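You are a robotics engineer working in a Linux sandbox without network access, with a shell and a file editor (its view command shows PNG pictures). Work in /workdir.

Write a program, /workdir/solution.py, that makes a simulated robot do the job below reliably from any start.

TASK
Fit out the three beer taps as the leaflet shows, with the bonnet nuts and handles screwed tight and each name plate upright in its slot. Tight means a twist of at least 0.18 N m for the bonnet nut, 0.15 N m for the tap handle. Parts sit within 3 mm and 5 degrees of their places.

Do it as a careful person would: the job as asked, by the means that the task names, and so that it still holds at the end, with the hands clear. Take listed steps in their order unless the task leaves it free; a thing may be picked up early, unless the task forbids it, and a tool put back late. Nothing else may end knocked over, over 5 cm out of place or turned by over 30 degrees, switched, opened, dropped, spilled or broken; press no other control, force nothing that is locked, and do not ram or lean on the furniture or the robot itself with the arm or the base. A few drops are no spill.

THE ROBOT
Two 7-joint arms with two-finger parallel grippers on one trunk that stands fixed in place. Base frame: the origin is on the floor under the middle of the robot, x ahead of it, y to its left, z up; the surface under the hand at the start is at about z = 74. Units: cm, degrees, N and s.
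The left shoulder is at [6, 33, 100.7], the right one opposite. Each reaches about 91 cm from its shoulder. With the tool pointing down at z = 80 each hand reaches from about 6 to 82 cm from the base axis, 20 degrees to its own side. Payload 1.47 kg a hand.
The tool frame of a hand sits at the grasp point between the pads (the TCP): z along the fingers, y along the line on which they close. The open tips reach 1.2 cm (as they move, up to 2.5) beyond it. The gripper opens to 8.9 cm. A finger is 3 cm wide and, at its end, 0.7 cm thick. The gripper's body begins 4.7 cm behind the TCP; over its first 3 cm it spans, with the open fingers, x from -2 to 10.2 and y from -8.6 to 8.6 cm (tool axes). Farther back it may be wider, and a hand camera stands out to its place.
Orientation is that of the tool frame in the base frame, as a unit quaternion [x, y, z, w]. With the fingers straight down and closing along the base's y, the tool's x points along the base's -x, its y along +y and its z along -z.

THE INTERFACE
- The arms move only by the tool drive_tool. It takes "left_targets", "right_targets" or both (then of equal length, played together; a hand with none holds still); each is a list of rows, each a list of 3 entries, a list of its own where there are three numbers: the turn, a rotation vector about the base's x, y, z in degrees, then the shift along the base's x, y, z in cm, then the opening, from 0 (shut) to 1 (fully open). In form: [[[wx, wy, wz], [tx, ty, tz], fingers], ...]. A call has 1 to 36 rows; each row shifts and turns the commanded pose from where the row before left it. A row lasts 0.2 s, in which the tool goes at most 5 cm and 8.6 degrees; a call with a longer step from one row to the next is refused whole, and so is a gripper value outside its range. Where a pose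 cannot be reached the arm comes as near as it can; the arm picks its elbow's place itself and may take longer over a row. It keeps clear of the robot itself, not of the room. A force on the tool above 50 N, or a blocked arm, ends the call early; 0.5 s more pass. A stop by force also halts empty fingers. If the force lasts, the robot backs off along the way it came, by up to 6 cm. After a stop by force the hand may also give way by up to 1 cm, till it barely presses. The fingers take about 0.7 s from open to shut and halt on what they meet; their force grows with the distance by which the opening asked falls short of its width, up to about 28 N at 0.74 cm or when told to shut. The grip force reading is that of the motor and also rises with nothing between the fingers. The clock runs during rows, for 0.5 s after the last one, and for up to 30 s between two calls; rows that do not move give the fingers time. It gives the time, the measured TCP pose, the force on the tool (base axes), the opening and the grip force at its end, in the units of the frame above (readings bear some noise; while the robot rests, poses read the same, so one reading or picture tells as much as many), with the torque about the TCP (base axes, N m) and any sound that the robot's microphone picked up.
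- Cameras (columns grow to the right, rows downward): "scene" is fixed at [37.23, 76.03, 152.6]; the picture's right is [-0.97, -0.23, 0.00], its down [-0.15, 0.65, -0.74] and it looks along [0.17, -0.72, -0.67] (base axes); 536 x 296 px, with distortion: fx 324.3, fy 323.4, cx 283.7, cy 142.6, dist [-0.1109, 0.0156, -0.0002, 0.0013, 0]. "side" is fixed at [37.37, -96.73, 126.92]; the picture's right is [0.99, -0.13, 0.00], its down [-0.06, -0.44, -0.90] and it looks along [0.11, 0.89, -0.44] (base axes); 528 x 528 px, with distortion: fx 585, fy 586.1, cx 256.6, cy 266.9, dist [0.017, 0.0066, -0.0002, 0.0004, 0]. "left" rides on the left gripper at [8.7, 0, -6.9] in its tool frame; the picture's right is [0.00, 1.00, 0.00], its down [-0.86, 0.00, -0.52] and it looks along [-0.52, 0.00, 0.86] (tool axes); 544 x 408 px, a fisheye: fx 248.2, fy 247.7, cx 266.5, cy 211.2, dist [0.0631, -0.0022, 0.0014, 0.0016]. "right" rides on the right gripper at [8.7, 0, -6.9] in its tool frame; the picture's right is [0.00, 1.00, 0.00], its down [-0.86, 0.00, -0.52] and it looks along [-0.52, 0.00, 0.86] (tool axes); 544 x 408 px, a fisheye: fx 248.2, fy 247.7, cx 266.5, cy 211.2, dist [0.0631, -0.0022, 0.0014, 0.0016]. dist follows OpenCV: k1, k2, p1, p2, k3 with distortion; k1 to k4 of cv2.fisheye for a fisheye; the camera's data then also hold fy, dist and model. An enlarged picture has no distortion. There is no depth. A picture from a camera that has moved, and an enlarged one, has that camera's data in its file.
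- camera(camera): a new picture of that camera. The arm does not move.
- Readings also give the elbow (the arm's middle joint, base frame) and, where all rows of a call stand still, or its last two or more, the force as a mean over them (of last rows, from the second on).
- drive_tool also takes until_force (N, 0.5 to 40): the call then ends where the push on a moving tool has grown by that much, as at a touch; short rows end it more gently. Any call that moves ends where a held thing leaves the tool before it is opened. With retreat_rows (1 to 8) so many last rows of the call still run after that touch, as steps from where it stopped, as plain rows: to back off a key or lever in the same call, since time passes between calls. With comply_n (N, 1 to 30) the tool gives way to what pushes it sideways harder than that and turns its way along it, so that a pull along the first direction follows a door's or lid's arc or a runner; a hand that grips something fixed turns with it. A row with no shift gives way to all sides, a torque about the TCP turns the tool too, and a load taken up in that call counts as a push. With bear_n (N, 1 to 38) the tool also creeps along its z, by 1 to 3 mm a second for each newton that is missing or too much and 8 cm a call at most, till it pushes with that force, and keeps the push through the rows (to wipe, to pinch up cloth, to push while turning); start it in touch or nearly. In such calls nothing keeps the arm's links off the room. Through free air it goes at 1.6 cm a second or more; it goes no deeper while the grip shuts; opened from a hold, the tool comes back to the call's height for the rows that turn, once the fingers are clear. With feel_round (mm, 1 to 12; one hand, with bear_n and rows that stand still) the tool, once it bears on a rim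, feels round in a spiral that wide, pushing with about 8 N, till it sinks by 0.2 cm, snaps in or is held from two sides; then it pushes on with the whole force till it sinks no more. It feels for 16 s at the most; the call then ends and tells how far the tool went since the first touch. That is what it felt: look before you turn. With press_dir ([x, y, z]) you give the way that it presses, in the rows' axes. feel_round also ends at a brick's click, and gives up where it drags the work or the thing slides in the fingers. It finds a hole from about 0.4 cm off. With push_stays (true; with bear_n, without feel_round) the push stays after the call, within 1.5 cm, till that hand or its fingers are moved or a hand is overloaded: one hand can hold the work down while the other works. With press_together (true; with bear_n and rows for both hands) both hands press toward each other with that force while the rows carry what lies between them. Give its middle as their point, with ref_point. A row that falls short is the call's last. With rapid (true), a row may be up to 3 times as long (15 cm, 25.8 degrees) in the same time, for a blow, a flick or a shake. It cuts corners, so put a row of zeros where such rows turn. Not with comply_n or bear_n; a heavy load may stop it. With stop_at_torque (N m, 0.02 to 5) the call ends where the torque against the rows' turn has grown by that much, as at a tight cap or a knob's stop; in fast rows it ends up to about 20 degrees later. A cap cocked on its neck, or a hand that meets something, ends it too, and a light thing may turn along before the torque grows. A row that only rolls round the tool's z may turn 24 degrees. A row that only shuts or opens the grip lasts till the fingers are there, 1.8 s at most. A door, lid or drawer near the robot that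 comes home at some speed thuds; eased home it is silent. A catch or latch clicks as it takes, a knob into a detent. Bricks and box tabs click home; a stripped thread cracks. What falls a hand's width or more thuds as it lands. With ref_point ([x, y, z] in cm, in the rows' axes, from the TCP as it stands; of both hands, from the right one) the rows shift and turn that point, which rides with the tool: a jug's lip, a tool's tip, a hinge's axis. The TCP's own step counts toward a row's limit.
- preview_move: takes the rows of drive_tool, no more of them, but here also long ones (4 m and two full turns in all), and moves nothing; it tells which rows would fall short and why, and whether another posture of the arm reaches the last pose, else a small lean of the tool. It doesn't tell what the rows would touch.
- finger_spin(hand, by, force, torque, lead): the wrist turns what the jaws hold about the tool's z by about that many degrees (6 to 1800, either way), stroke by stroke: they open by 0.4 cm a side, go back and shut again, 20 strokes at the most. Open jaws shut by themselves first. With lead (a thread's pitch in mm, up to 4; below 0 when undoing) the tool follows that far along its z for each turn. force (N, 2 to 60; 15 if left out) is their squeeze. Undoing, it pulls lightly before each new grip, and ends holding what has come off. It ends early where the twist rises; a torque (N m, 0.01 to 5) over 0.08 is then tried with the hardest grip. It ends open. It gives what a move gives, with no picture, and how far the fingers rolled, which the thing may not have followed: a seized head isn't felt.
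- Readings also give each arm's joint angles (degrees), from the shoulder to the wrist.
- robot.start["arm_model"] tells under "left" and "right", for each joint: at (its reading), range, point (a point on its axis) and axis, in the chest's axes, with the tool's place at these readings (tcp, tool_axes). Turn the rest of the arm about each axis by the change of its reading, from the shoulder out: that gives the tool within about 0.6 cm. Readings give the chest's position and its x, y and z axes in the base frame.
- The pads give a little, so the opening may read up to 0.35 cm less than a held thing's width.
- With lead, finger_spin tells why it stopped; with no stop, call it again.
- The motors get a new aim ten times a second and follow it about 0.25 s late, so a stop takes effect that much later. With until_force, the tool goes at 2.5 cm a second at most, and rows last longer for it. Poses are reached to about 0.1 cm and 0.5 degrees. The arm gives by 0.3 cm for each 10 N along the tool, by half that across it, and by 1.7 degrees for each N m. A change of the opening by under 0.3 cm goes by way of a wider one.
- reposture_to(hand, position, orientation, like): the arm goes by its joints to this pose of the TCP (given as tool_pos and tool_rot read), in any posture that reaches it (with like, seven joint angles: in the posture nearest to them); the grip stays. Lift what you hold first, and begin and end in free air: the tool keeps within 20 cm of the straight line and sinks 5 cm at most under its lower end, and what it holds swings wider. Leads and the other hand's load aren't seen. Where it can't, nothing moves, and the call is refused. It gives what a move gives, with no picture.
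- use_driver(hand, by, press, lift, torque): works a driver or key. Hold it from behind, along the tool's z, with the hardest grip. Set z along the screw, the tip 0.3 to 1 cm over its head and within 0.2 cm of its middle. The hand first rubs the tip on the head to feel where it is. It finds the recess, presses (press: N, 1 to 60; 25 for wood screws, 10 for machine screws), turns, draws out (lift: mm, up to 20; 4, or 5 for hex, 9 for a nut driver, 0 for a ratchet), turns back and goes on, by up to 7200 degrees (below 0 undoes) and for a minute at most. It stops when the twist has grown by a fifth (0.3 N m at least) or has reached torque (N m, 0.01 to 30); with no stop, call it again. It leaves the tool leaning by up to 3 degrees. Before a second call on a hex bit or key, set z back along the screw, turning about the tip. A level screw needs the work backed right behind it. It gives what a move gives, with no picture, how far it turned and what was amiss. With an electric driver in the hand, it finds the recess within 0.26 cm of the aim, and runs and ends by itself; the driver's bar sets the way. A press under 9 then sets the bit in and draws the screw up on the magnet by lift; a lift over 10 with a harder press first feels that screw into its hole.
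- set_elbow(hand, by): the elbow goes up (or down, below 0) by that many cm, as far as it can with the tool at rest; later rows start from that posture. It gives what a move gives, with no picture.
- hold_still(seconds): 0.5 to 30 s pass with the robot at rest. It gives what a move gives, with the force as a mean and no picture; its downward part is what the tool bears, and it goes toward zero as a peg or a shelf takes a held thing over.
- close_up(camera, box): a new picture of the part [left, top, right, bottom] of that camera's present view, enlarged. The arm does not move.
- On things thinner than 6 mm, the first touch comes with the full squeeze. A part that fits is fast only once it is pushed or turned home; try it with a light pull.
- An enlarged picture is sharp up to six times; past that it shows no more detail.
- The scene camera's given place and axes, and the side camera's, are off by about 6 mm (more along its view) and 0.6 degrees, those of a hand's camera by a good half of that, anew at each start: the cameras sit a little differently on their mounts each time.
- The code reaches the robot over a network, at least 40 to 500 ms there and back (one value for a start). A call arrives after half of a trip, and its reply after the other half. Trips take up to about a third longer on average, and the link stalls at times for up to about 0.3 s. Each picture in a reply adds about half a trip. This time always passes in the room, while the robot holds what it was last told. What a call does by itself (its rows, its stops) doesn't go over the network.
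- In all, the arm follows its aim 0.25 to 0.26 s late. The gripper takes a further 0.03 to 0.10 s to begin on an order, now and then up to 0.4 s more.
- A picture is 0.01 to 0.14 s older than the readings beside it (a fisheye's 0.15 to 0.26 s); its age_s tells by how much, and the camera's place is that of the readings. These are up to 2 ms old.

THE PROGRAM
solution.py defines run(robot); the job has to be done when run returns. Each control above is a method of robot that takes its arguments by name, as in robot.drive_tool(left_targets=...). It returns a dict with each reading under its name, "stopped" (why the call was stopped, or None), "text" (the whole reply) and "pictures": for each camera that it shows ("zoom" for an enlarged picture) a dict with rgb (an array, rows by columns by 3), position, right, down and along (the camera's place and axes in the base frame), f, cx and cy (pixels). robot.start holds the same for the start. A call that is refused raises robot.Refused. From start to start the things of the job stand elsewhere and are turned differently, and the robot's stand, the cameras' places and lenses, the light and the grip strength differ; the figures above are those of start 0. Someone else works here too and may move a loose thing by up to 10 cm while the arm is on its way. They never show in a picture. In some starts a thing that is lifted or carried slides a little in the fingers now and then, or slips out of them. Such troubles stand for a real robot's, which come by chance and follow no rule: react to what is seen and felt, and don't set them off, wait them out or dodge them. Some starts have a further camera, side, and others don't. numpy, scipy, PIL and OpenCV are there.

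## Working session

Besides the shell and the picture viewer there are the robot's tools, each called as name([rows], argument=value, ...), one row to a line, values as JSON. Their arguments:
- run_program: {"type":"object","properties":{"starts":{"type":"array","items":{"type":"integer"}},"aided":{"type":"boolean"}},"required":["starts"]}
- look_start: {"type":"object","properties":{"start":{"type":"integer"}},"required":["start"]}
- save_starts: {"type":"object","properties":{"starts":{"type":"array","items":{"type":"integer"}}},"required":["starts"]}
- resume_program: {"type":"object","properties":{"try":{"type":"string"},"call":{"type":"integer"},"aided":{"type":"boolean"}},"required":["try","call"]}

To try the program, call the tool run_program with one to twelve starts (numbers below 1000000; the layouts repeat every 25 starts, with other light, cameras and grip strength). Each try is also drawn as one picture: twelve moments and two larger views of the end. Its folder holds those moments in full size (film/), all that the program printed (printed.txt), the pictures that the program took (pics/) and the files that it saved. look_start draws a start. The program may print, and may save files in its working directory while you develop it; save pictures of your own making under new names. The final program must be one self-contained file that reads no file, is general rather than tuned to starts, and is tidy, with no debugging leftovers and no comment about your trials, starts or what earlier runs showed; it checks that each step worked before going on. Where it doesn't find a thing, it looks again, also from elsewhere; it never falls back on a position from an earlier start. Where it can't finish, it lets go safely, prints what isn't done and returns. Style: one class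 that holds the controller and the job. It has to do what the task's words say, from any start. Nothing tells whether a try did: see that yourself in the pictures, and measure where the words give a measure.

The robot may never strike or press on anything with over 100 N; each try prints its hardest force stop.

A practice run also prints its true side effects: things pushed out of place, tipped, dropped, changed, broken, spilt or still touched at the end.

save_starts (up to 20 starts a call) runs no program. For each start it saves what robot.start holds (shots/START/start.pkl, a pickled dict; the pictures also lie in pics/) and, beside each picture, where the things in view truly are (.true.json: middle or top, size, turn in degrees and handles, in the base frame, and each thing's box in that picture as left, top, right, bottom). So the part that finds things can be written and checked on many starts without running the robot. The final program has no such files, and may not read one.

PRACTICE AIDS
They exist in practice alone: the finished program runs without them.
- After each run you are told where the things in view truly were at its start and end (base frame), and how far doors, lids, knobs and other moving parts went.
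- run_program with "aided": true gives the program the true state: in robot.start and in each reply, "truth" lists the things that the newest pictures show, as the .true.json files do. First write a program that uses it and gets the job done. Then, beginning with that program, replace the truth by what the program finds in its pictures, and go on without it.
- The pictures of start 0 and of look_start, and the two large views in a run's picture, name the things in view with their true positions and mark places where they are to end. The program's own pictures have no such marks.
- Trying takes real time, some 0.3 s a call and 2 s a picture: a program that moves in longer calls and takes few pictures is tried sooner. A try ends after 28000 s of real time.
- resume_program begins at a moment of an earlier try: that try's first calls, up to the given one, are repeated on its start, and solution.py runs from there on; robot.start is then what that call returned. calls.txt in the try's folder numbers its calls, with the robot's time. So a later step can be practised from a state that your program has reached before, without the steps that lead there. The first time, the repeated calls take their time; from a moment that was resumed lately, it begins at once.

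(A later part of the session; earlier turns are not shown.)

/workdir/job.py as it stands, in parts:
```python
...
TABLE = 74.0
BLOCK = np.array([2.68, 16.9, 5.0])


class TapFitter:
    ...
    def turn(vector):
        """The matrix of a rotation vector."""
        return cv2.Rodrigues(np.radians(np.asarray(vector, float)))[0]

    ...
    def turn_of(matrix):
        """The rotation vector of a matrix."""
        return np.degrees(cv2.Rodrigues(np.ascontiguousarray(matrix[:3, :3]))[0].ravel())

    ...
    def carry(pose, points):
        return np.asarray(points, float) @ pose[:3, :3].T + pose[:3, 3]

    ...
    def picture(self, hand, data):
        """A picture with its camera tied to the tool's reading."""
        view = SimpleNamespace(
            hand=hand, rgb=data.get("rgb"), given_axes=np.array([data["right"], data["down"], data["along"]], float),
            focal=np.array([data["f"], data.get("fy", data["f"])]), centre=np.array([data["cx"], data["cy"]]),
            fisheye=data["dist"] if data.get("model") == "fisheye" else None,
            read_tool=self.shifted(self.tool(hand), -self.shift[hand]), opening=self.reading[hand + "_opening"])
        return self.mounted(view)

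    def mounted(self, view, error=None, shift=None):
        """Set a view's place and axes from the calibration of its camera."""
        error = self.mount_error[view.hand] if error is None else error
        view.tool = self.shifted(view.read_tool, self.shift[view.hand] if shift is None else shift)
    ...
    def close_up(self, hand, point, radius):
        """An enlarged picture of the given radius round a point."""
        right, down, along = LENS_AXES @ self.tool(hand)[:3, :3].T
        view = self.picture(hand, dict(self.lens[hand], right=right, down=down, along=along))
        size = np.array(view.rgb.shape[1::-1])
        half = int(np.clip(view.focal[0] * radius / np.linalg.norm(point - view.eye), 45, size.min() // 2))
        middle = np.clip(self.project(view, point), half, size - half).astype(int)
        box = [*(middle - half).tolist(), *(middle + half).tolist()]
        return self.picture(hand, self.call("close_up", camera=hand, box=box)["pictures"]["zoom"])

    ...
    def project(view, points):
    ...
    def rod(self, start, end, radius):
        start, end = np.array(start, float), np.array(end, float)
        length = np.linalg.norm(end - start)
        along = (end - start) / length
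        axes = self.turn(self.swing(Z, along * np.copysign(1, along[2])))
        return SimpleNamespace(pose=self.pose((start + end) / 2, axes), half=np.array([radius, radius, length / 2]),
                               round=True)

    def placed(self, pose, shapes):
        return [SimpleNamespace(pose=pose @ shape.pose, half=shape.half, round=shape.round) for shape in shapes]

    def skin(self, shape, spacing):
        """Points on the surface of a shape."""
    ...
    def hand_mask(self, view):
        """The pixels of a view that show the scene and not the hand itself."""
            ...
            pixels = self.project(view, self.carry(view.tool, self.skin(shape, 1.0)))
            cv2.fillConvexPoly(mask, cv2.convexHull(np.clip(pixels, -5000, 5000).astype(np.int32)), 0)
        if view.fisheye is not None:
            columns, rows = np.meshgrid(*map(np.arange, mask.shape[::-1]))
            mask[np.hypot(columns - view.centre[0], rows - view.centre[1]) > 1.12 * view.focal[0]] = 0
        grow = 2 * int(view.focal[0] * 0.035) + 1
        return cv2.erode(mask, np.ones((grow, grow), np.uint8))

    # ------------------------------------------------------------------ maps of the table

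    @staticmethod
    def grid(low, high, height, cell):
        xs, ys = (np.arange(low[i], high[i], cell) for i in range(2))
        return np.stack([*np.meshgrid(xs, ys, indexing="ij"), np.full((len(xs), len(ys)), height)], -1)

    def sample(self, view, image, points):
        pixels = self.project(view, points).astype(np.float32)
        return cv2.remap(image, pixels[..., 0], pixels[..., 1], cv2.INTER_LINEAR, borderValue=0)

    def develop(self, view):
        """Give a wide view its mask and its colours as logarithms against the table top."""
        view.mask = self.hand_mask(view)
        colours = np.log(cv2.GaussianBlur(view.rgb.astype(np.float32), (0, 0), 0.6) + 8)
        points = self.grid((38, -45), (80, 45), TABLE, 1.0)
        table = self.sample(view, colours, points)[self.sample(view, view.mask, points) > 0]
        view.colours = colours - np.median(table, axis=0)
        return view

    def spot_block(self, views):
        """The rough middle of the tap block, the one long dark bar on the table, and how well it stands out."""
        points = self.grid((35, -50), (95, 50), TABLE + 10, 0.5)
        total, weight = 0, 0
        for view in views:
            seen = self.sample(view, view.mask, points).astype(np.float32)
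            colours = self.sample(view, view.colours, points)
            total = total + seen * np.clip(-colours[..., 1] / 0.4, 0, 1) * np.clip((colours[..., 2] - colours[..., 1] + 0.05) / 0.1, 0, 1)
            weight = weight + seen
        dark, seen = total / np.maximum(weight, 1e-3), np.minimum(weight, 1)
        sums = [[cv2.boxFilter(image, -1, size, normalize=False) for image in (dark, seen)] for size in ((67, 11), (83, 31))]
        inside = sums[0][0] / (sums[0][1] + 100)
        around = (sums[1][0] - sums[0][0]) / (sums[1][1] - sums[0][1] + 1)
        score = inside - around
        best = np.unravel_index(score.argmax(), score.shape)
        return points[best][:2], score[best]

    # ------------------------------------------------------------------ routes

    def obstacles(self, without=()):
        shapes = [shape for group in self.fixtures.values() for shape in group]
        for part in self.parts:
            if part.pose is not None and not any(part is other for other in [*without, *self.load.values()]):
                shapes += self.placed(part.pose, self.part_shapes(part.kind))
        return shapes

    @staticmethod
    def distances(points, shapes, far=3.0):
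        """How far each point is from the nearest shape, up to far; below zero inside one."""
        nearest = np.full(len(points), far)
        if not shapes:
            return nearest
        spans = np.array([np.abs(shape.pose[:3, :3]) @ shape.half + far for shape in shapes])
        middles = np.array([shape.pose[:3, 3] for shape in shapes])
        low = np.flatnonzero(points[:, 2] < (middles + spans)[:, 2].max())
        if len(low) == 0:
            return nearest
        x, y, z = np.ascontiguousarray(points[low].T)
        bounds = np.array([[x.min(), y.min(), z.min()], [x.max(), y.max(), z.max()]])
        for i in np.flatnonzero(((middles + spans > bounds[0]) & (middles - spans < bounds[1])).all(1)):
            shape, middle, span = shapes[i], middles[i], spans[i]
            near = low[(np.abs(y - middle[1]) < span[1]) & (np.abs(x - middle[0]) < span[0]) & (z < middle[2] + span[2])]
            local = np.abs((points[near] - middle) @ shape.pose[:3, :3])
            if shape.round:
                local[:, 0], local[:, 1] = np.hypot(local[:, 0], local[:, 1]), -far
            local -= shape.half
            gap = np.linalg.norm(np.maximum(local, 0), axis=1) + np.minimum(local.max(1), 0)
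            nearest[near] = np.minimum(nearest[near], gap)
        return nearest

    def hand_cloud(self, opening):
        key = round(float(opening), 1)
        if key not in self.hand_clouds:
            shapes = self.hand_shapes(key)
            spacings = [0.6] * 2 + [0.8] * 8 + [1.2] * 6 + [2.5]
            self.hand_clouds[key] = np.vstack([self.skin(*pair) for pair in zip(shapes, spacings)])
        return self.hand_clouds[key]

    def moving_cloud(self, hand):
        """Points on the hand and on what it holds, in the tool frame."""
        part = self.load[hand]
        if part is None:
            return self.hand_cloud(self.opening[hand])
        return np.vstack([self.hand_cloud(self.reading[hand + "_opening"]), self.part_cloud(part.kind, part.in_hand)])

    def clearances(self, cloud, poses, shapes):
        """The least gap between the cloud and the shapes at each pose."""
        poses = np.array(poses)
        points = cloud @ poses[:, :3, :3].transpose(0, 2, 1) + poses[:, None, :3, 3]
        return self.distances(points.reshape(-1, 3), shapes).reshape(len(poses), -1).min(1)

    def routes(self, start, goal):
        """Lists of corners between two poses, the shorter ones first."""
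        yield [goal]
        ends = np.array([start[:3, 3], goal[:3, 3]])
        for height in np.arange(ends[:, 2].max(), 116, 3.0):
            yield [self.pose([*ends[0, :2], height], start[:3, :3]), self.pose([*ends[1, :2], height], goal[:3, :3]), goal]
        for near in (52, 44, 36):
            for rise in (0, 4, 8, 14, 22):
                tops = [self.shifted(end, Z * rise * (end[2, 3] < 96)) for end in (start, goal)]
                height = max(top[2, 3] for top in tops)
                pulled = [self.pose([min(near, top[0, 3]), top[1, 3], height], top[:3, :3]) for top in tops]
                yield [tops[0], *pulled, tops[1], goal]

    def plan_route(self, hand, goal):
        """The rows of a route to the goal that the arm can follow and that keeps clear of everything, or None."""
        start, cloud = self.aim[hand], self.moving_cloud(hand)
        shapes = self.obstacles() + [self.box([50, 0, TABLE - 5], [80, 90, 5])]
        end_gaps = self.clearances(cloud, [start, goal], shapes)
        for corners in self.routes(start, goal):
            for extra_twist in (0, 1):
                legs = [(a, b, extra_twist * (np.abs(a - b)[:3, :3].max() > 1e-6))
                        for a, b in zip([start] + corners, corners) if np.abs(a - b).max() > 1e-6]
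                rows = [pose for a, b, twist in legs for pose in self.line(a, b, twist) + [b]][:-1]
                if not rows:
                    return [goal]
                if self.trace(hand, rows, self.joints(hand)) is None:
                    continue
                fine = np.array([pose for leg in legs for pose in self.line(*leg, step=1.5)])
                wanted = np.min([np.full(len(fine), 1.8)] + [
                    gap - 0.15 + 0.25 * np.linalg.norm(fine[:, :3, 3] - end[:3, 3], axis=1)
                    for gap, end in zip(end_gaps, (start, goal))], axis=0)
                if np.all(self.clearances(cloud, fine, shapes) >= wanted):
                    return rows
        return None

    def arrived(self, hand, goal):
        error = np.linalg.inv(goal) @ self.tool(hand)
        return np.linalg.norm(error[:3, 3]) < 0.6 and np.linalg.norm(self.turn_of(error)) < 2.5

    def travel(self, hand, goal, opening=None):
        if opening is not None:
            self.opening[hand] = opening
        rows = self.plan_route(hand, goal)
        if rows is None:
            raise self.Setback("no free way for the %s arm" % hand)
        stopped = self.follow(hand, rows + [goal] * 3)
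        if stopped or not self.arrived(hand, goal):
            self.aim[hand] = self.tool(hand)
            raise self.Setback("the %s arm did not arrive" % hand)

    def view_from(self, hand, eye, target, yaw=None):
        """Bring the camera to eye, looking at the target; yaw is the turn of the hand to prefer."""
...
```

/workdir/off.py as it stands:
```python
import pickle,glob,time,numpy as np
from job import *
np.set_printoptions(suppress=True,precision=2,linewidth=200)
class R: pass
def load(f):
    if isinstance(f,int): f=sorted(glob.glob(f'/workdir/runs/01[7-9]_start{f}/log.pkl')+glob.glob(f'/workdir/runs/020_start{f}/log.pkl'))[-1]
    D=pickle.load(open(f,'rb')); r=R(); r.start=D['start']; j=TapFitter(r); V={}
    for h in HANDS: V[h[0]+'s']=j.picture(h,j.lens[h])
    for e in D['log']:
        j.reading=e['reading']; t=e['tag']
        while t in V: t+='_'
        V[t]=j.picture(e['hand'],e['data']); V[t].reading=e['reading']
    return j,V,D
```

View /workdir/pics/m.png

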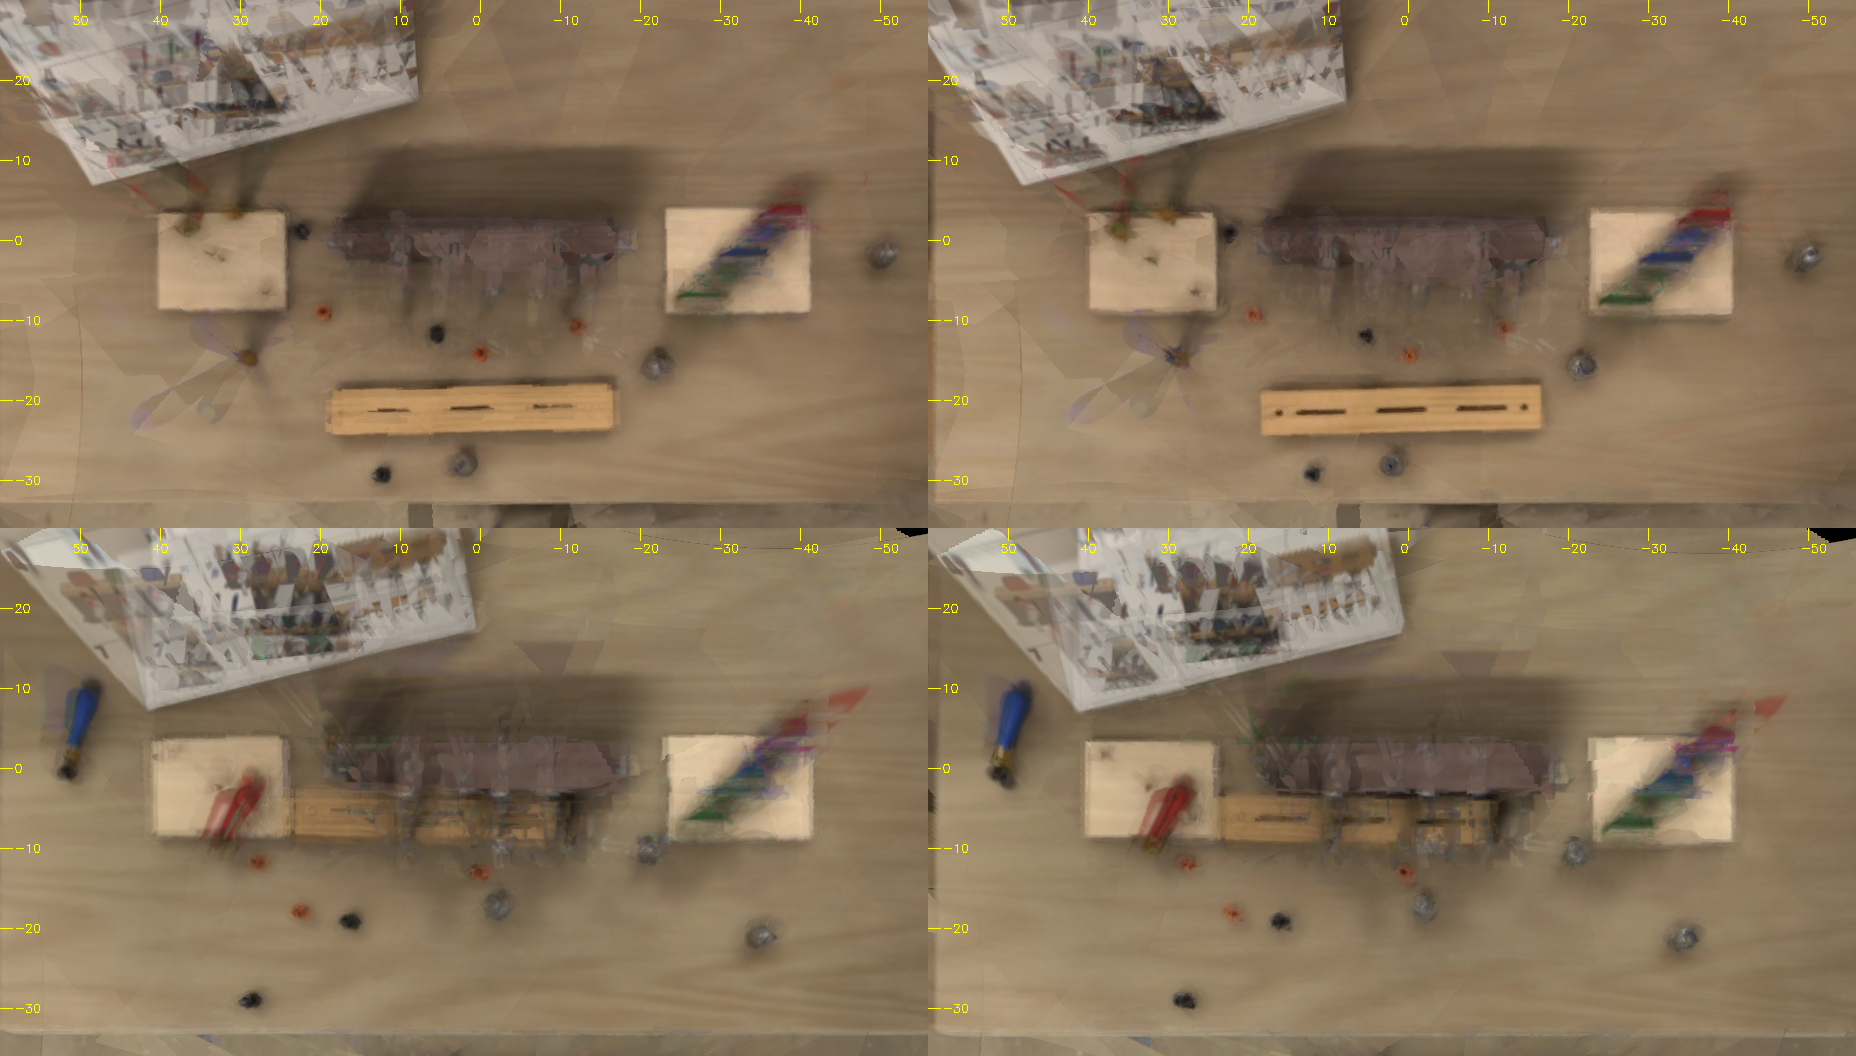

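```bash
cd /workdir && cat > t6.py <<'E'
from off import *
import json,warnings; warnings.simplefilter('ignore')
T=json.load(open('truth.json')); S={}
for s in range(25):
    if s==21: continue
    j,V,D=load(s); W=[j.develop(V[t]) for t in V if V[t].fisheye is not None and t!='leaf']
    g=min((t['centre'] for t in T[str(s)] if t['name']=='name plate'),key=lambda c:c[0]); b=np.array([*(np.array(g[:2])+[7.75,27]),0])
    def med(P):
        P=np.array(P,float).reshape(1,-1,3); st=[]
        for v in W:
            im=j.sample(v,v.colours,P).astype(float); im[j.sample(v,v.mask,P)==0]=np.nan; st.append(im[0])
        c=np.nanmedian(st,0); return np.c_[c[:,1],c[:,0]-c[:,1],c[:,2]-c[:,1]]
    def add(k,P): S.setdefault(k,[]).append(med(P).mean(0))
    ring=np.array([[.5,0,0],[0,.5,0],[-.5,0,0],[0,-.5,0],[0,0,0]])
    for t in T[str(s)]:
        c=np.array(t['centre']); n=t['name']
        if n in('ball washer','lever collar','bonnet nut'): add(n,c+ring)
        if n=='slotted oak rail': add(n,c+ring+[1.5,0,.8])
        if n in('tap handle','name plate'):
            P=c+ring*(n=='tap handle')+[0,0,2*(t['tilt']<45 and n=='tap handle')]; m=med(P).mean(0); add(n+str(np.argmax([m[1],0,m[2]-.3])),P)
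            if n=='tap handle' and t['tilt']<45: add('brass',c+ring*.5-[0,0,3.8])
    add('block',b+[0,0,82]+ring*3); add('shadow',b+[7,0,74]+ring*3); add('rack',b+[-5,-37,74.9]+ring*3); add('peg',b+[-3,27,74.9]+ring*2); add('table',b+[-30,-35,74]+ring*3); add('under',b+[-5,5,74]+ring)
    if s==0: add('leaflet',[[74,46,76]])
for k in sorted(S):
    a=np.array(S[k]); print(f'{k:18}',len(a),*[np.nanpercentile(a[:,i],[0,10,50,90,100]) for i in range(3)])
E
python3 t6.py
```

```text
ball washer        72 [-0.72 -0.58 -0.39 -0.25 -0.01] [-0.01  0.22  0.36  0.43  0.5 ] [-0.31 -0.25 -0.19 -0.1   0.1 ]
block              24 [-0.31 -0.29 -0.23 -0.19 -0.18] [0.01 0.03 0.04 0.04 0.05] [0.11 0.11 0.12 0.13 0.13]
bonnet nut         72 [-0.53 -0.46 -0.23 -0.04  0.15] [-0.16 -0.11 -0.09 -0.06  0.  ] [0.04 0.1  0.15 0.18 0.22]
brass              67 [-0.72 -0.56 -0.42 -0.25  0.03] [-0.19 -0.07  0.1   0.24  0.37] [-0.48 -0.4  -0.29 -0.04  0.25]
leaflet            1 [0.13 0.13 0.13 0.13 0.13] [-0.09 -0.09 -0.09 -0.09 -0.09] [0.15 0.15 0.15 0.15 0.15]
lever collar       72 [-1.25 -1.06 -0.91 -0.7  -0.37] [-0.3  -0.08 -0.05 -0.01  0.06] [0.01 0.07 0.11 0.14 0.23]
name plate0        24 [-0.54 -0.47 -0.24 -0.07 -0.06] [0.22 0.25 0.32 0.51 0.59] [-0.01  0.04  0.07  0.09  0.1 ]
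name plate1        24 [-0.26 -0.05  0.02  0.16  0.25] [-0.35 -0.32 -0.27 -0.22 -0.17] [-0.18 -0.1  -0.05 -0.01  0.01]
name plate2        24 [-0.47 -0.27 -0.11  0.    0.03] [-0.26 -0.21 -0.17 -0.15 -0.13] [0.32 0.34 0.43 0.52 0.55]
peg                24 [-0.52  0.29  0.41  0.47  0.52] [-0.03 -0.03 -0.02 -0.02  0.3 ] [-0.01  0.    0.01  0.03  0.04]
rack               24 [0.24 0.31 0.36 0.41 0.44] [-0.05 -0.03 -0.02 -0.02 -0.01] [0.01 0.02 0.03 0.04 0.05]
shadow             24 [-0.58 -0.52 -0.38 -0.3  -0.26] [-0.04  0.01  0.02  0.03  0.05] [-0.04 -0.02  0.01  0.11  0.13]
slotted oak rail   24 [-0.24  0.13  0.29  0.32  0.36] [-0.02  0.06  0.07  0.08  0.09] [-0.18 -0.17 -0.16 -0.13 -0.06]
table              24 [-0.3   0.03  0.11  0.18  0.21] [-0.02 -0.01 -0.    0.01  0.01] [-0.03 -0.02 -0.01 -0.    0.  ]
tap handle0        24 [-1.12 -1.08 -1.02 -0.85 -0.46] [0.69 0.7  0.77 0.82 0.88] [-0.02 -0.01  0.03  0.08  0.12]
tap handle1        24 [-0.68 -0.64 -0.47 -0.32 -0.27] [-0.68 -0.62 -0.54 -0.47 -0.02] [-0.28 -0.25 -0.21 -0.17  0.11]
tap handle2        24 [-0.93 -0.89 -0.74 -0.57 -0.49] [-0.44 -0.39 -0.36 -0.3  -0.27] [0.58 0.6  0.7  0.74 0.79]
under              24 [-0.33 -0.3  -0.25 -0.2  -0.16] [-0.02 -0.01  0.01  0.04  0.05] [-0.08  0.04  0.09  0.12  0.15]
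```

```bash
cd /workdir && cat > t7.py <<'E'
from off import *
ims=[]
for s,t in((0,'la'),(0,'lb'),(0,'lc'),(0,'rb'),(9,'ra'),(18,'rc')):
    j,V,D=load(s); ims.append(V[t].rgb[...,::-1])
cv2.imwrite('pics/m.png',np.vstack([np.hstack(ims[:3]),np.hstack(ims[3:])]))
E
python3 t7.py; ls runs/0{05,06,07,08,09,10,11,12,13,14,15,16}*/pics | tr '\n' ' ' | cut -c1-2500
```

```text
runs/005_start0/pics: 000_left.json 000_left.png 000_right.json 000_right.png 000_scene.json 000_scene.png 000_side.json 000_side.png 002_left.json 002_left.png  runs/006_start0/pics: 000_left.json 000_left.png 000_right.json 000_right.png 000_scene.json 000_scene.png 000_side.json 000_side.png 002_zoom.json 002_zoom.png 003_zoom.json 003_zoom.png 004_zoom.json 004_zoom.png 005_zoom.json 005_zoom.png 006_zoom.json 006_zoom.png 007_zoom.json 007_zoom.png 008_zoom.json 008_zoom.png 010_zoom.json 010_zoom.png 011_zoom.json 011_zoom.png 012_zoom.json 012_zoom.png  runs/007_start0/pics: 000_left.json 000_left.png 000_right.json 000_right.png 000_scene.json 000_scene.png 000_side.json 000_side.png 005_left.json 005_left.png 006_zoom.json 006_zoom.png 007_zoom.json 007_zoom.png 008_zoom.json 008_zoom.png 011_left.json 011_left.png 012_zoom.json 012_zoom.png 013_zoom.json 013_zoom.png 017_left.json 017_left.png 018_zoom.json 018_zoom.png 019_zoom.json 019_zoom.png 023_left.json 023_left.png 024_zoom.json 024_zoom.png 025_zoom.json 025_zoom.png 029_left.json 029_left.png 030_zoom.json 030_zoom.png 031_zoom.json 031_zoom.png 035_left.json 035_left.png 036_zoom.json 036_zoom.png 037_zoom.json 037_zoom.png 038_zoom.json 038_zoom.png  runs/008_start0/pics: 000_left.json 000_left.png 000_right.json 000_right.png 000_scene.json 000_scene.png 000_side.json 000_side.png 002_zoom.json 002_zoom.png 006_zoom.json 006_zoom.png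 007_zoom.json 007_zoom.png 011_zoom.json 011_zoom.png 012_zoom.json 012_zoom.png 016_zoom.json 016_zoom.png 017_zoom.json 017_zoom.png 018_zoom.json 018_zoom.png 019_zoom.json 019_zoom.png 023_zoom.json 023_zoom.png 024_zoom.json 024_zoom.png 025_zoom.json 025_zoom.png 026_zoom.json 026_zoom.png 031_zoom.json 031_zoom.png 033_zoom.json 033_zoom.png 035_zoom.json 035_zoom.png 037_zoom.json 037_zoom.png 038_left.json 038_left.png 042_zoom.json 042_zoom.png  runs/009_start0/pics: 000_left.json 000_left.png 000_right.json 000_right.png 000_scene.json 000_scene.png 000_side.json 000_side.png 040_left.json 040_left.png 052_left.json 052_left.png 057_left.json 057_left.png 064_zoom.json 064_zoom.png 074_zoom.json 074_zoom.png 081_zoom.json 081_zoom.png 084_zoom.json 084_zoom.png 087_zoom.json 087_zoom.png 098_zoom.json 098_zoom.png 110_zoom.json 110_zoom.png  runs/010_start0/pics: 111_left.json 111_left.png 112_right.json 112_right.png 117_zoom.json 117_zoom.png 118_scene.json 118_scene.png 121_zoom.json 121_zoom.png 122_scene.json 122_scene.png 125_zoom.json 1
```

View /workdir/pics/m.png

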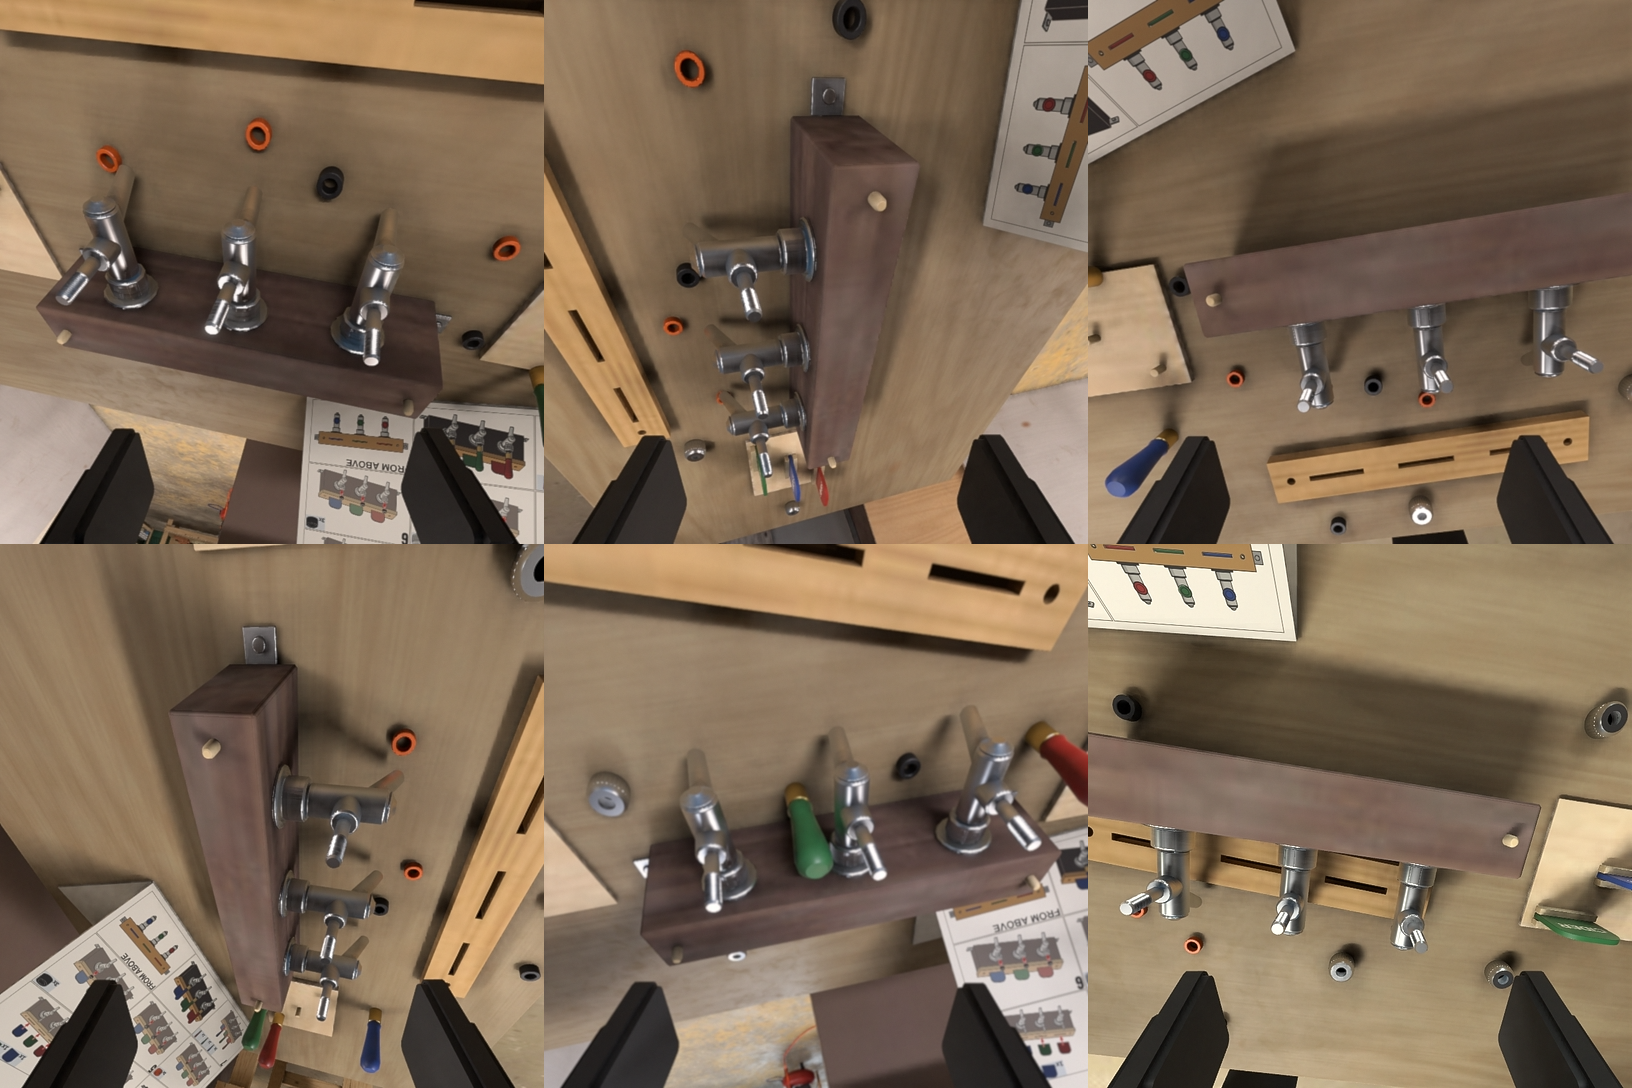

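```bash
cd /workdir && python3 - <<'E'
import re
s=open('job.py').read()
a=s.index('    # ------------------------------------------------------------------ maps of the table')
b=s.index('    # ------------------------------------------------------------------ routes')
new='''    # ------------------------------------------------------------------ maps of the table

    @staticmethod
    def grid(low, high, height, cell=CELL):
        xs, ys = (np.arange(low[i], high[i], cell) for i in range(2))
        return np.stack([*np.meshgrid(xs, ys, indexing="ij"), np.full((len(xs), len(ys)), height)], -1)

    @staticmethod
    def sample(image, pixels, mode=cv2.INTER_LINEAR):
        return cv2.remap(image, pixels.astype(np.float32), None, mode, borderValue=0)

    def develop(self, view):
        """Give a wide view its colours against the table top: brightness, redness and blueness, as logarithms."""
        red, green, blue = cv2.split(np.log(cv2.GaussianBlur(view.rgb.astype(np.float32), (0, 0), 0.6) + 8))
        colours = cv2.merge([green, red - green, blue - green])
        pixels = self.project(view, self.grid((40, -45), (80, 45), TABLE, 1.0))
        view.colours = colours - np.median(self.sample(colours, pixels)[self.sample(view.depth, pixels) > 0], axis=0)
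        return view

    def occlude(self, views, shapes):
        """Enter shapes into the depth pictures of the views, so that what they hide counts as unseen."""
        if not shapes:
            return
        points = np.vstack([self.skin(shape, 0.4 if shape.half.max() < 20 else 0.6) for shape in shapes])
        for view in views:
            ranges = np.linalg.norm(points - view.eye, axis=1)
            pixels = np.round(self.project(view, points)).astype(int)
            inside = ((pixels >= 0) & (pixels < view.depth.shape[::-1])).all(1)
            if inside.any():
                depth = np.full(view.depth.shape, FAR, np.float32)
                np.minimum.at(depth, tuple(pixels[inside].T[::-1]), ranges[inside])
                size = 2 * int(0.3 * view.focal[0] / np.percentile(ranges[inside], 10) + 0.7) + 1
                view.depth = np.minimum(view.depth, cv2.erode(depth, np.ones((size, size), np.uint8)))

    def seen(self, view, points, pixels):
        """Which of the points, with their pixels, nothing known hides in this view."""
        depth = self.sample(view.depth, pixels.reshape(len(pixels), -1, 2), cv2.INTER_NEAREST).reshape(pixels.shape[:-1])
        offsets = points - view.eye
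        return (np.linalg.norm(offsets, axis=-1) < depth + 1.0) & (offsets @ view.axes[2] > 0)

    def overhead(self, views, points):
        """The median colour of the points over the views that see them, and how many views do."""
        layers = []
        for view in views:
            pixels = self.project(view, points)
            layers.append(np.where(self.seen(view, points, pixels)[..., None], self.sample(view.colours, pixels), FAR))
        layers = np.sort(layers, axis=0)
        count = (layers[..., :1] < FAR).sum(0)
        middles = np.take_along_axis(layers, np.array([np.maximum(count - 1, 0) // 2, count // 2]), axis=0)
        return middles.mean(0), count[..., 0]

    @staticmethod
    def likeness(colours, name):
        """How much each colour is like the named one, from 0 to 1."""
        hue, spread, least, most, darkest, brightest = COLOURS[name]
        light, strength = colours[..., 0], np.hypot(colours[..., 1], colours[..., 2])
        off = np.abs((np.degrees(np.arctan2(colours[..., 2], colours[..., 1])) - hue + 180) % 360 - 180)
        ramps = [(spread - off) / 12, (strength - least) / (0.6 * least + 1e-3), (most - strength) / (0.4 * most),
                 (light - darkest) / 0.3, (brightest - light) / 0.3]
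        return np.prod([np.clip(ramp + 0.5, 0, 1) for ramp in ramps], axis=0)

    def spot(self, views, patches, yaws, area, height=TABLE, count=1):
        """The best places and turns for a pattern, each with its score.

        A patch is a colour, its height, a rectangle (x from, to, y from, to) and a weight."""
        reach = int(max(np.hypot(np.abs(box[:2]).max(), np.abs(box[2:]).max()) for _, _, box, _ in patches) / CELL) + 1
        layers, maps = {}, {}
        for name, rise, _, _ in patches:
            if rise not in layers:
                layers[rise] = self.overhead(views, self.grid(*area, height + rise))
            colours, seen = layers[rise]
            maps[name, rise] = np.where(seen > 1, self.likeness(colours, name), 0.25).astype(np.float32)
        offsets = self.grid([-reach] * 2, [reach + 1] * 2, 0, 1) * CELL
        scores = []
        for yaw in yaws:
            x, y, _ = np.moveaxis(offsets @ self.turn(Z * yaw), -1, 0)
            kernels = dict.fromkeys(maps, 0)
            for name, rise, box, weight in patches:
                inside = np.prod([np.clip(gap / CELL + 0.5, 0, 1) for gap in
                                  (x - box[0], box[1] - x, y - box[2], box[3] - y)], axis=0)
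                kernels[name, rise] = kernels[name, rise] + weight * inside / inside.sum()
            scores.append(sum(cv2.filter2D(maps[key], -1, kernels[key], borderType=cv2.BORDER_REPLICATE) for key in maps))
        best, turns, found = np.max(scores, axis=0), np.argmax(scores, axis=0), []
        points = self.grid(*area, height)
        for _ in range(count):
            at = np.unravel_index(best.argmax(), best.shape)
            found.append((float(best[at]), self.pose(points[at], self.turn(Z * yaws[turns[at]]))))
            best[np.linalg.norm(points - points[at], axis=-1) < 1.9] = -1
        return found

    @staticmethod
    def framed(name, rise, half_x, half_y, gap, rim, weight=1.0):
        """Patches for a rectangle of a colour that is not found round it."""
        x, y = half_x + gap, half_y + gap
        sides = [(x, x + rim, -y, y), (-x - rim, -x, -y, y), (-x, x, y, y + rim), (-x, x, -y - rim, -y)]
        return [(name, rise, (-half_x, half_x, -half_y, half_y), weight)] + [(name, rise, box, -weight / 4) for box in sides]

    def tap_shapes(self):
        """The block with its taps, in its own frame."""
        shapes = [self.box([0, 0, BLOCK[2]], BLOCK)]
        for side in (1, -1):
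            shapes += [self.box([0, side * 18.1, 0.3], [1.2, 1.3, 0.3]),
                       self.rod([0, side * DOWEL[1], 10], DOWEL * [1, side, 1], 0.4)]
        for y in TAPS.values():
            shapes += [self.rod([-2.7, y, 6.2], [x, y, 6.2], radius) for x, radius in ((-3.0, 2.4), (-5, 1.65), (-11.2, 1.25))]
            shapes += [self.rod([-9.4, y, 5.2], [-11, y, 1.6], 0.6), self.rod([LEVER[0], y, 6.2], [LEVER[0], y, 8.75], 1.0),
                       self.rod([LEVER[0], y, 8], LEVER + Y * y, 0.5)]
        return shapes

    def find_block(self, views):
        patches = self.framed("walnut", 10, 2.4, 16.5, 0.8, 2.0) + [
            ("table", 0, (-22, -13, -17, 17), 0.3), ("table", 0, (4, 7, -15, 15), 0.3)]
        score, pose = self.spot(views, patches, np.arange(-20, 21, 4), WORKSPACE)[0]
        return pose if score > 0.8 else None

    def find_furniture(self, views):
        """The leaflet and the two pale boards, as obstacles."""
        patches = [("paper", 0, (0.3, 3, -21, 21), 1), ("paper", 0, (-3, -0.3, -21, 21), -0.5),
                   ("paper", 0, (-2, 1.5, 22, 25), -0.25), ("paper", 0, (-2, 1.5, -25, -22), -0.25)]
        score, pose = self.spot(views, patches, np.arange(-30, 51, 2.5), ((45, -45), (110, 85)))[0]
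        self.fixtures["leaflet"] = []
        if score > 0.3:
            lean = self.turn(Y * 28.5)
            self.fixtures["leaflet"] = self.placed(pose, [self.box(lean @ [0.4, 0, 15], [0.6, 21.8, 15.3], lean)])
        self.occlude(views, self.fixtures["leaflet"])
        self.boards = []
        for side, half in ((1, PEG_BOARD), (-1, RACK)):
            middle = self.carry(self.block, [0, side * 36, 0])[:2]
            patches = self.framed("pale", 0.9, half[0], half[1], 0.2, 1.2)
            score, pose = self.spot(views, patches, [self.turn_of(self.block)[2]], (middle - 18, middle + 18))[0]
            if score > 0.15:
                self.boards.append(self.placed(pose, [self.box(Z * half[2], half)])[0])
        self.fixtures["boards"] = self.boards

'''
s=s[:a]+new+s[b:]
s=s.replace('''BLOCK = np.array([2.68, 16.9, 5.0])
''','''WORKSPACE = ((20, -65), (95, 80))
CELL = 0.25
FAR = 999.0

# The block's frame has its origin on the table under its middle; the taps point along -x.
BLOCK = np.array([2.68, 16.9, 5.0])
DOWEL = np.array([0.0, 15.2, 11.2])
LEVER = np.array([-7.9, 0.0, 13.0])
TAPS = {"red": 10.0, "green": 0.0, "blue": -10.0}
PEG_BOARD = np.array([6.0, 8.0, 0.45])
RACK = np.array([6.5, 9.0, 0.45])

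# Against the table top: hue, its spread, least and most strength, least and most brightness.
COLOURS = {
    "red": (5, 20, 0.22, 9, -9, 9), "green": (-163, 30, 0.16, 9, -9, 9), "blue": (115, 25, 0.33, 9, -9, 9),
    "orange": (-30, 20, 0.22, 9, -9, 9), "brass": (-72, 24, 0.24, 9, -9, 0), "oak": (-66, 22, 0.09, 0.3, -0.6, 9),
    "walnut": (72, 24, 0.07, 0.25, -0.9, 0.1), "steel": (120, 30, 0.09, 0.35, -0.75, 9),
    "paper": (120, 30, 0.08, 0.35, -0.4, 9), "black": (0, 999, 0, 0.35, -9, -0.65),
    "pale": (0, 999, 0, 0.1, 0.2, 9), "table": (0, 999, 0, 0.06, -9, 9)}
''')
s=s.replace('''        return self.mounted(view)

    def mounted''','''        self.mounted(view)
        view.depth = self.hand_mask(view) * np.float32(FAR)
        return view

    def mounted''')
s=s.replace('''        view = self.picture(hand, dict(self.lens[hand], right=right, down=down, along=along))
''','''        view = self.picture(hand, dict(self.lens[hand], right=right, down=down, along=along))
''')
s=s.replace("(np.linalg.norm(offsets, axis=-1) < depth + 1.0) & (offsets @ view.axes[2] > 0)","(np.linalg.norm(offsets, axis=-1) < depth + 1.0) & (offsets @ view.axes[2] > 1.0)")
open('job.py','w').write(s)
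E
cat > t8.py <<'E'
from off import *
import json,sys
T=json.load(open('truth.json'))
for s in range(25):
    if s==21: continue
    j,V,D=load(s); t0=time.time(); W=[j.develop(V[t]) for t in V if V[t].fisheye is not None and t!='leaf']
    g=min((t['centre'] for t in T[str(s)] if t['name']=='name plate'),key=lambda c:c[0]); b=np.array([*(np.array(g[:2])+[7.75,27]),74])
    sp=j.spot; sc=[]
    def spot(*a,**k):
        r=sp(*a,**k); sc.append((round(r[0][0],2),*(r[0][1][:2,3]-b[:2]).tolist(),round(j.turn_of(r[0][1])[2]))); return r
    j.spot=spot
    j.block=j.find_block(W); t1=time.time()
    if j.block is not None:
        j.occlude(W,j.placed(j.block,j.tap_shapes())); j.find_furniture(W)
    print(s,*sc,f'{t1-t0:.1f} {time.time()-t1:.1f}')
E
python3 t8.py
```

```text
0 (1.21, 1.0, 0.0, 0) (0.99, 12.0, 27.75, 15) (0.74, -3.0, 31.75, 0) (0.49, -2.75, -31.75, 0) 2.7 1.8
1 (1.22, 0.75, 0.25, 0) (0.99, 9.5, 22.25, 13) (0.87, -3.0, 32.25, 0) (0.41, -2.75, -32.0, 0) 2.3 1.7
2 (1.04, -0.25, -0.25, 0) (1.0, 12.75, 33.5, 13) (0.8, -3.0, 32.5, 0) (0.5, -3.0, -31.75, 0) 1.9 1.6
3 (1.04, -0.25, 0.0, 4) (1.0, 12.5, 34.0, 15) (0.75, -3.011233054788512, 31.91230580935367, 4) (0.39, -2.988766945211495, -31.41230580935367, 4) 1.6 1.6
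4 (1.13, 0.0, 0.0, 0) (0.99, 12.25, 29.5, 15) (0.5, -2.75, 32.25, 0) (0.47, -2.75, -31.75, 0) 1.9 1.6
5 (1.28, -0.25, -0.25, 4) (1.0, 10.5, 29.0, 7) (0.82, -3.261233054788512, 31.91230580935367, 4) (0.47, -2.988766945211495, -31.41230580935367, 4) 2.0 1.8
6 (1.22, 0.5, 0.0, 0) (0.98, 8.25, 30.0, 15) (0.85, -3.0, 32.0, 0) (0.55, -2.75, -32.0, 0) 1.6 1.6
7 (1.15, 0.0, -0.5, 0) (0.99, 7.25, 25.5, 7) (0.86, -3.0, 32.0, 0) (0.55, -2.75, -32.0, 0) 1.6 1.5
8 (0.98, 1.25, -0.25, 8) (0.99, 9.0, 25.25, 2) (0.41, -3.010231634562359, 31.649650474696536, 8) (0.4, -2.989768365437641, -31.399650474696536, 8) 1.6 1.5
9 (1.08, -0.25, 0.0, 0) (0.99, 5.75, 33.75, 5) (0.79, -2.75, 32.25, 0) (0.52, -2.75, -31.75, 0) 1.8 1.5
10 (1.34, 0.0, 0.0, 0) (0.96, 12.25, 20.5, 15) (0.52, -2.75, 32.25, 0) (0.44, -2.75, -31.75, 0) 1.8 1.5
11 (1.16, -0.25, 0.0, 0) (0.99, 12.0, 29.0, 15) (0.85, -3.0, 32.25, 0) (0.52, -2.75, -32.0, 0) 1.6 1.6
12 (1.07, 0.5, 0.0, 0) (0.96, 10.5, 23.5, 13) (0.53, -3.0, 32.25, 0) (0.53, -2.75, -32.0, 0) 1.7 1.5
13 (1.09, 0.25, 0.0, 0) (1.0, 13.0, 27.25, 15) (0.86, -3.0, 32.25, 0) (0.54, -2.75, -32.0, 0) 1.6 1.6
14 (1.15, -0.5, 0.0, 4) (0.98, 8.75, 21.5, 5) (0.66, -3.011233054788505, 31.91230580935367, 4) (0.44, -2.738766945211495, -31.66230580935367, 4) 1.6 1.5
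15 (1.29, 0.0, -0.5, 0) (0.98, 13.25, 30.75, 15) (0.85, -2.5, 32.5, 0) (0.5, -2.75, -32.0, 0) 1.6 1.6
16 (1.25, 0.25, 0.25, 0) (0.98, 9.75, 34.75, 7) (0.82, -2.5, 32.5, 0) (0.52, -2.75, -31.75, 0) 1.7 1.6
17 (1.08, 0.5, 0.0, 0) (0.98, 12.5, 32.75, 13) (0.72, -2.5, 32.25, 0) (0.5, -3.0, -32.25, 0) 1.6 1.6
18 (1.3, 0.5, 0.0, 0) (0.98, 10.75, 23.5, 5) (0.72, -2.75, 32.0, 0) (0.41, -3.25, -31.75, 0) 2.0 1.5
19 (1.15, -0.25, -0.5, 0) (0.98, 11.25, 29.75, 7) (0.75, -2.5, 32.0, 0) (0.5, -2.75, -31.75, 0) 1.7 1.5
20 (1.11, 0.25, -0.25, 0) (0.96, 10.5, 27.75, 13) (0.7, -2.5, 32.25, 0) (0.49, -3.0, -31.75, 0) 1.7 1.6
22 (0.96, 0.25, 0.0, 0) (1.0, 13.0, 22.5, 15) (0.72, -3.0, 32.0, 0) (0.53, -2.75, -32.0, 0) 1.8 1.5
23 (1.03, 0.0, 0.0, 0) (0.99, 9.75, 34.0, 13) (0.71, -2.75, 32.75, 0) (0.48, -2.75, -32.0, 0) 1.6 1.5
24 (1.31, -0.25, -0.25, 0) (0.95, 4.5, 32.5, 5) (0.85, -2.75, 32.25, 0) (0.51, -2.75, -32.0, 0) 1.6 1.5
```

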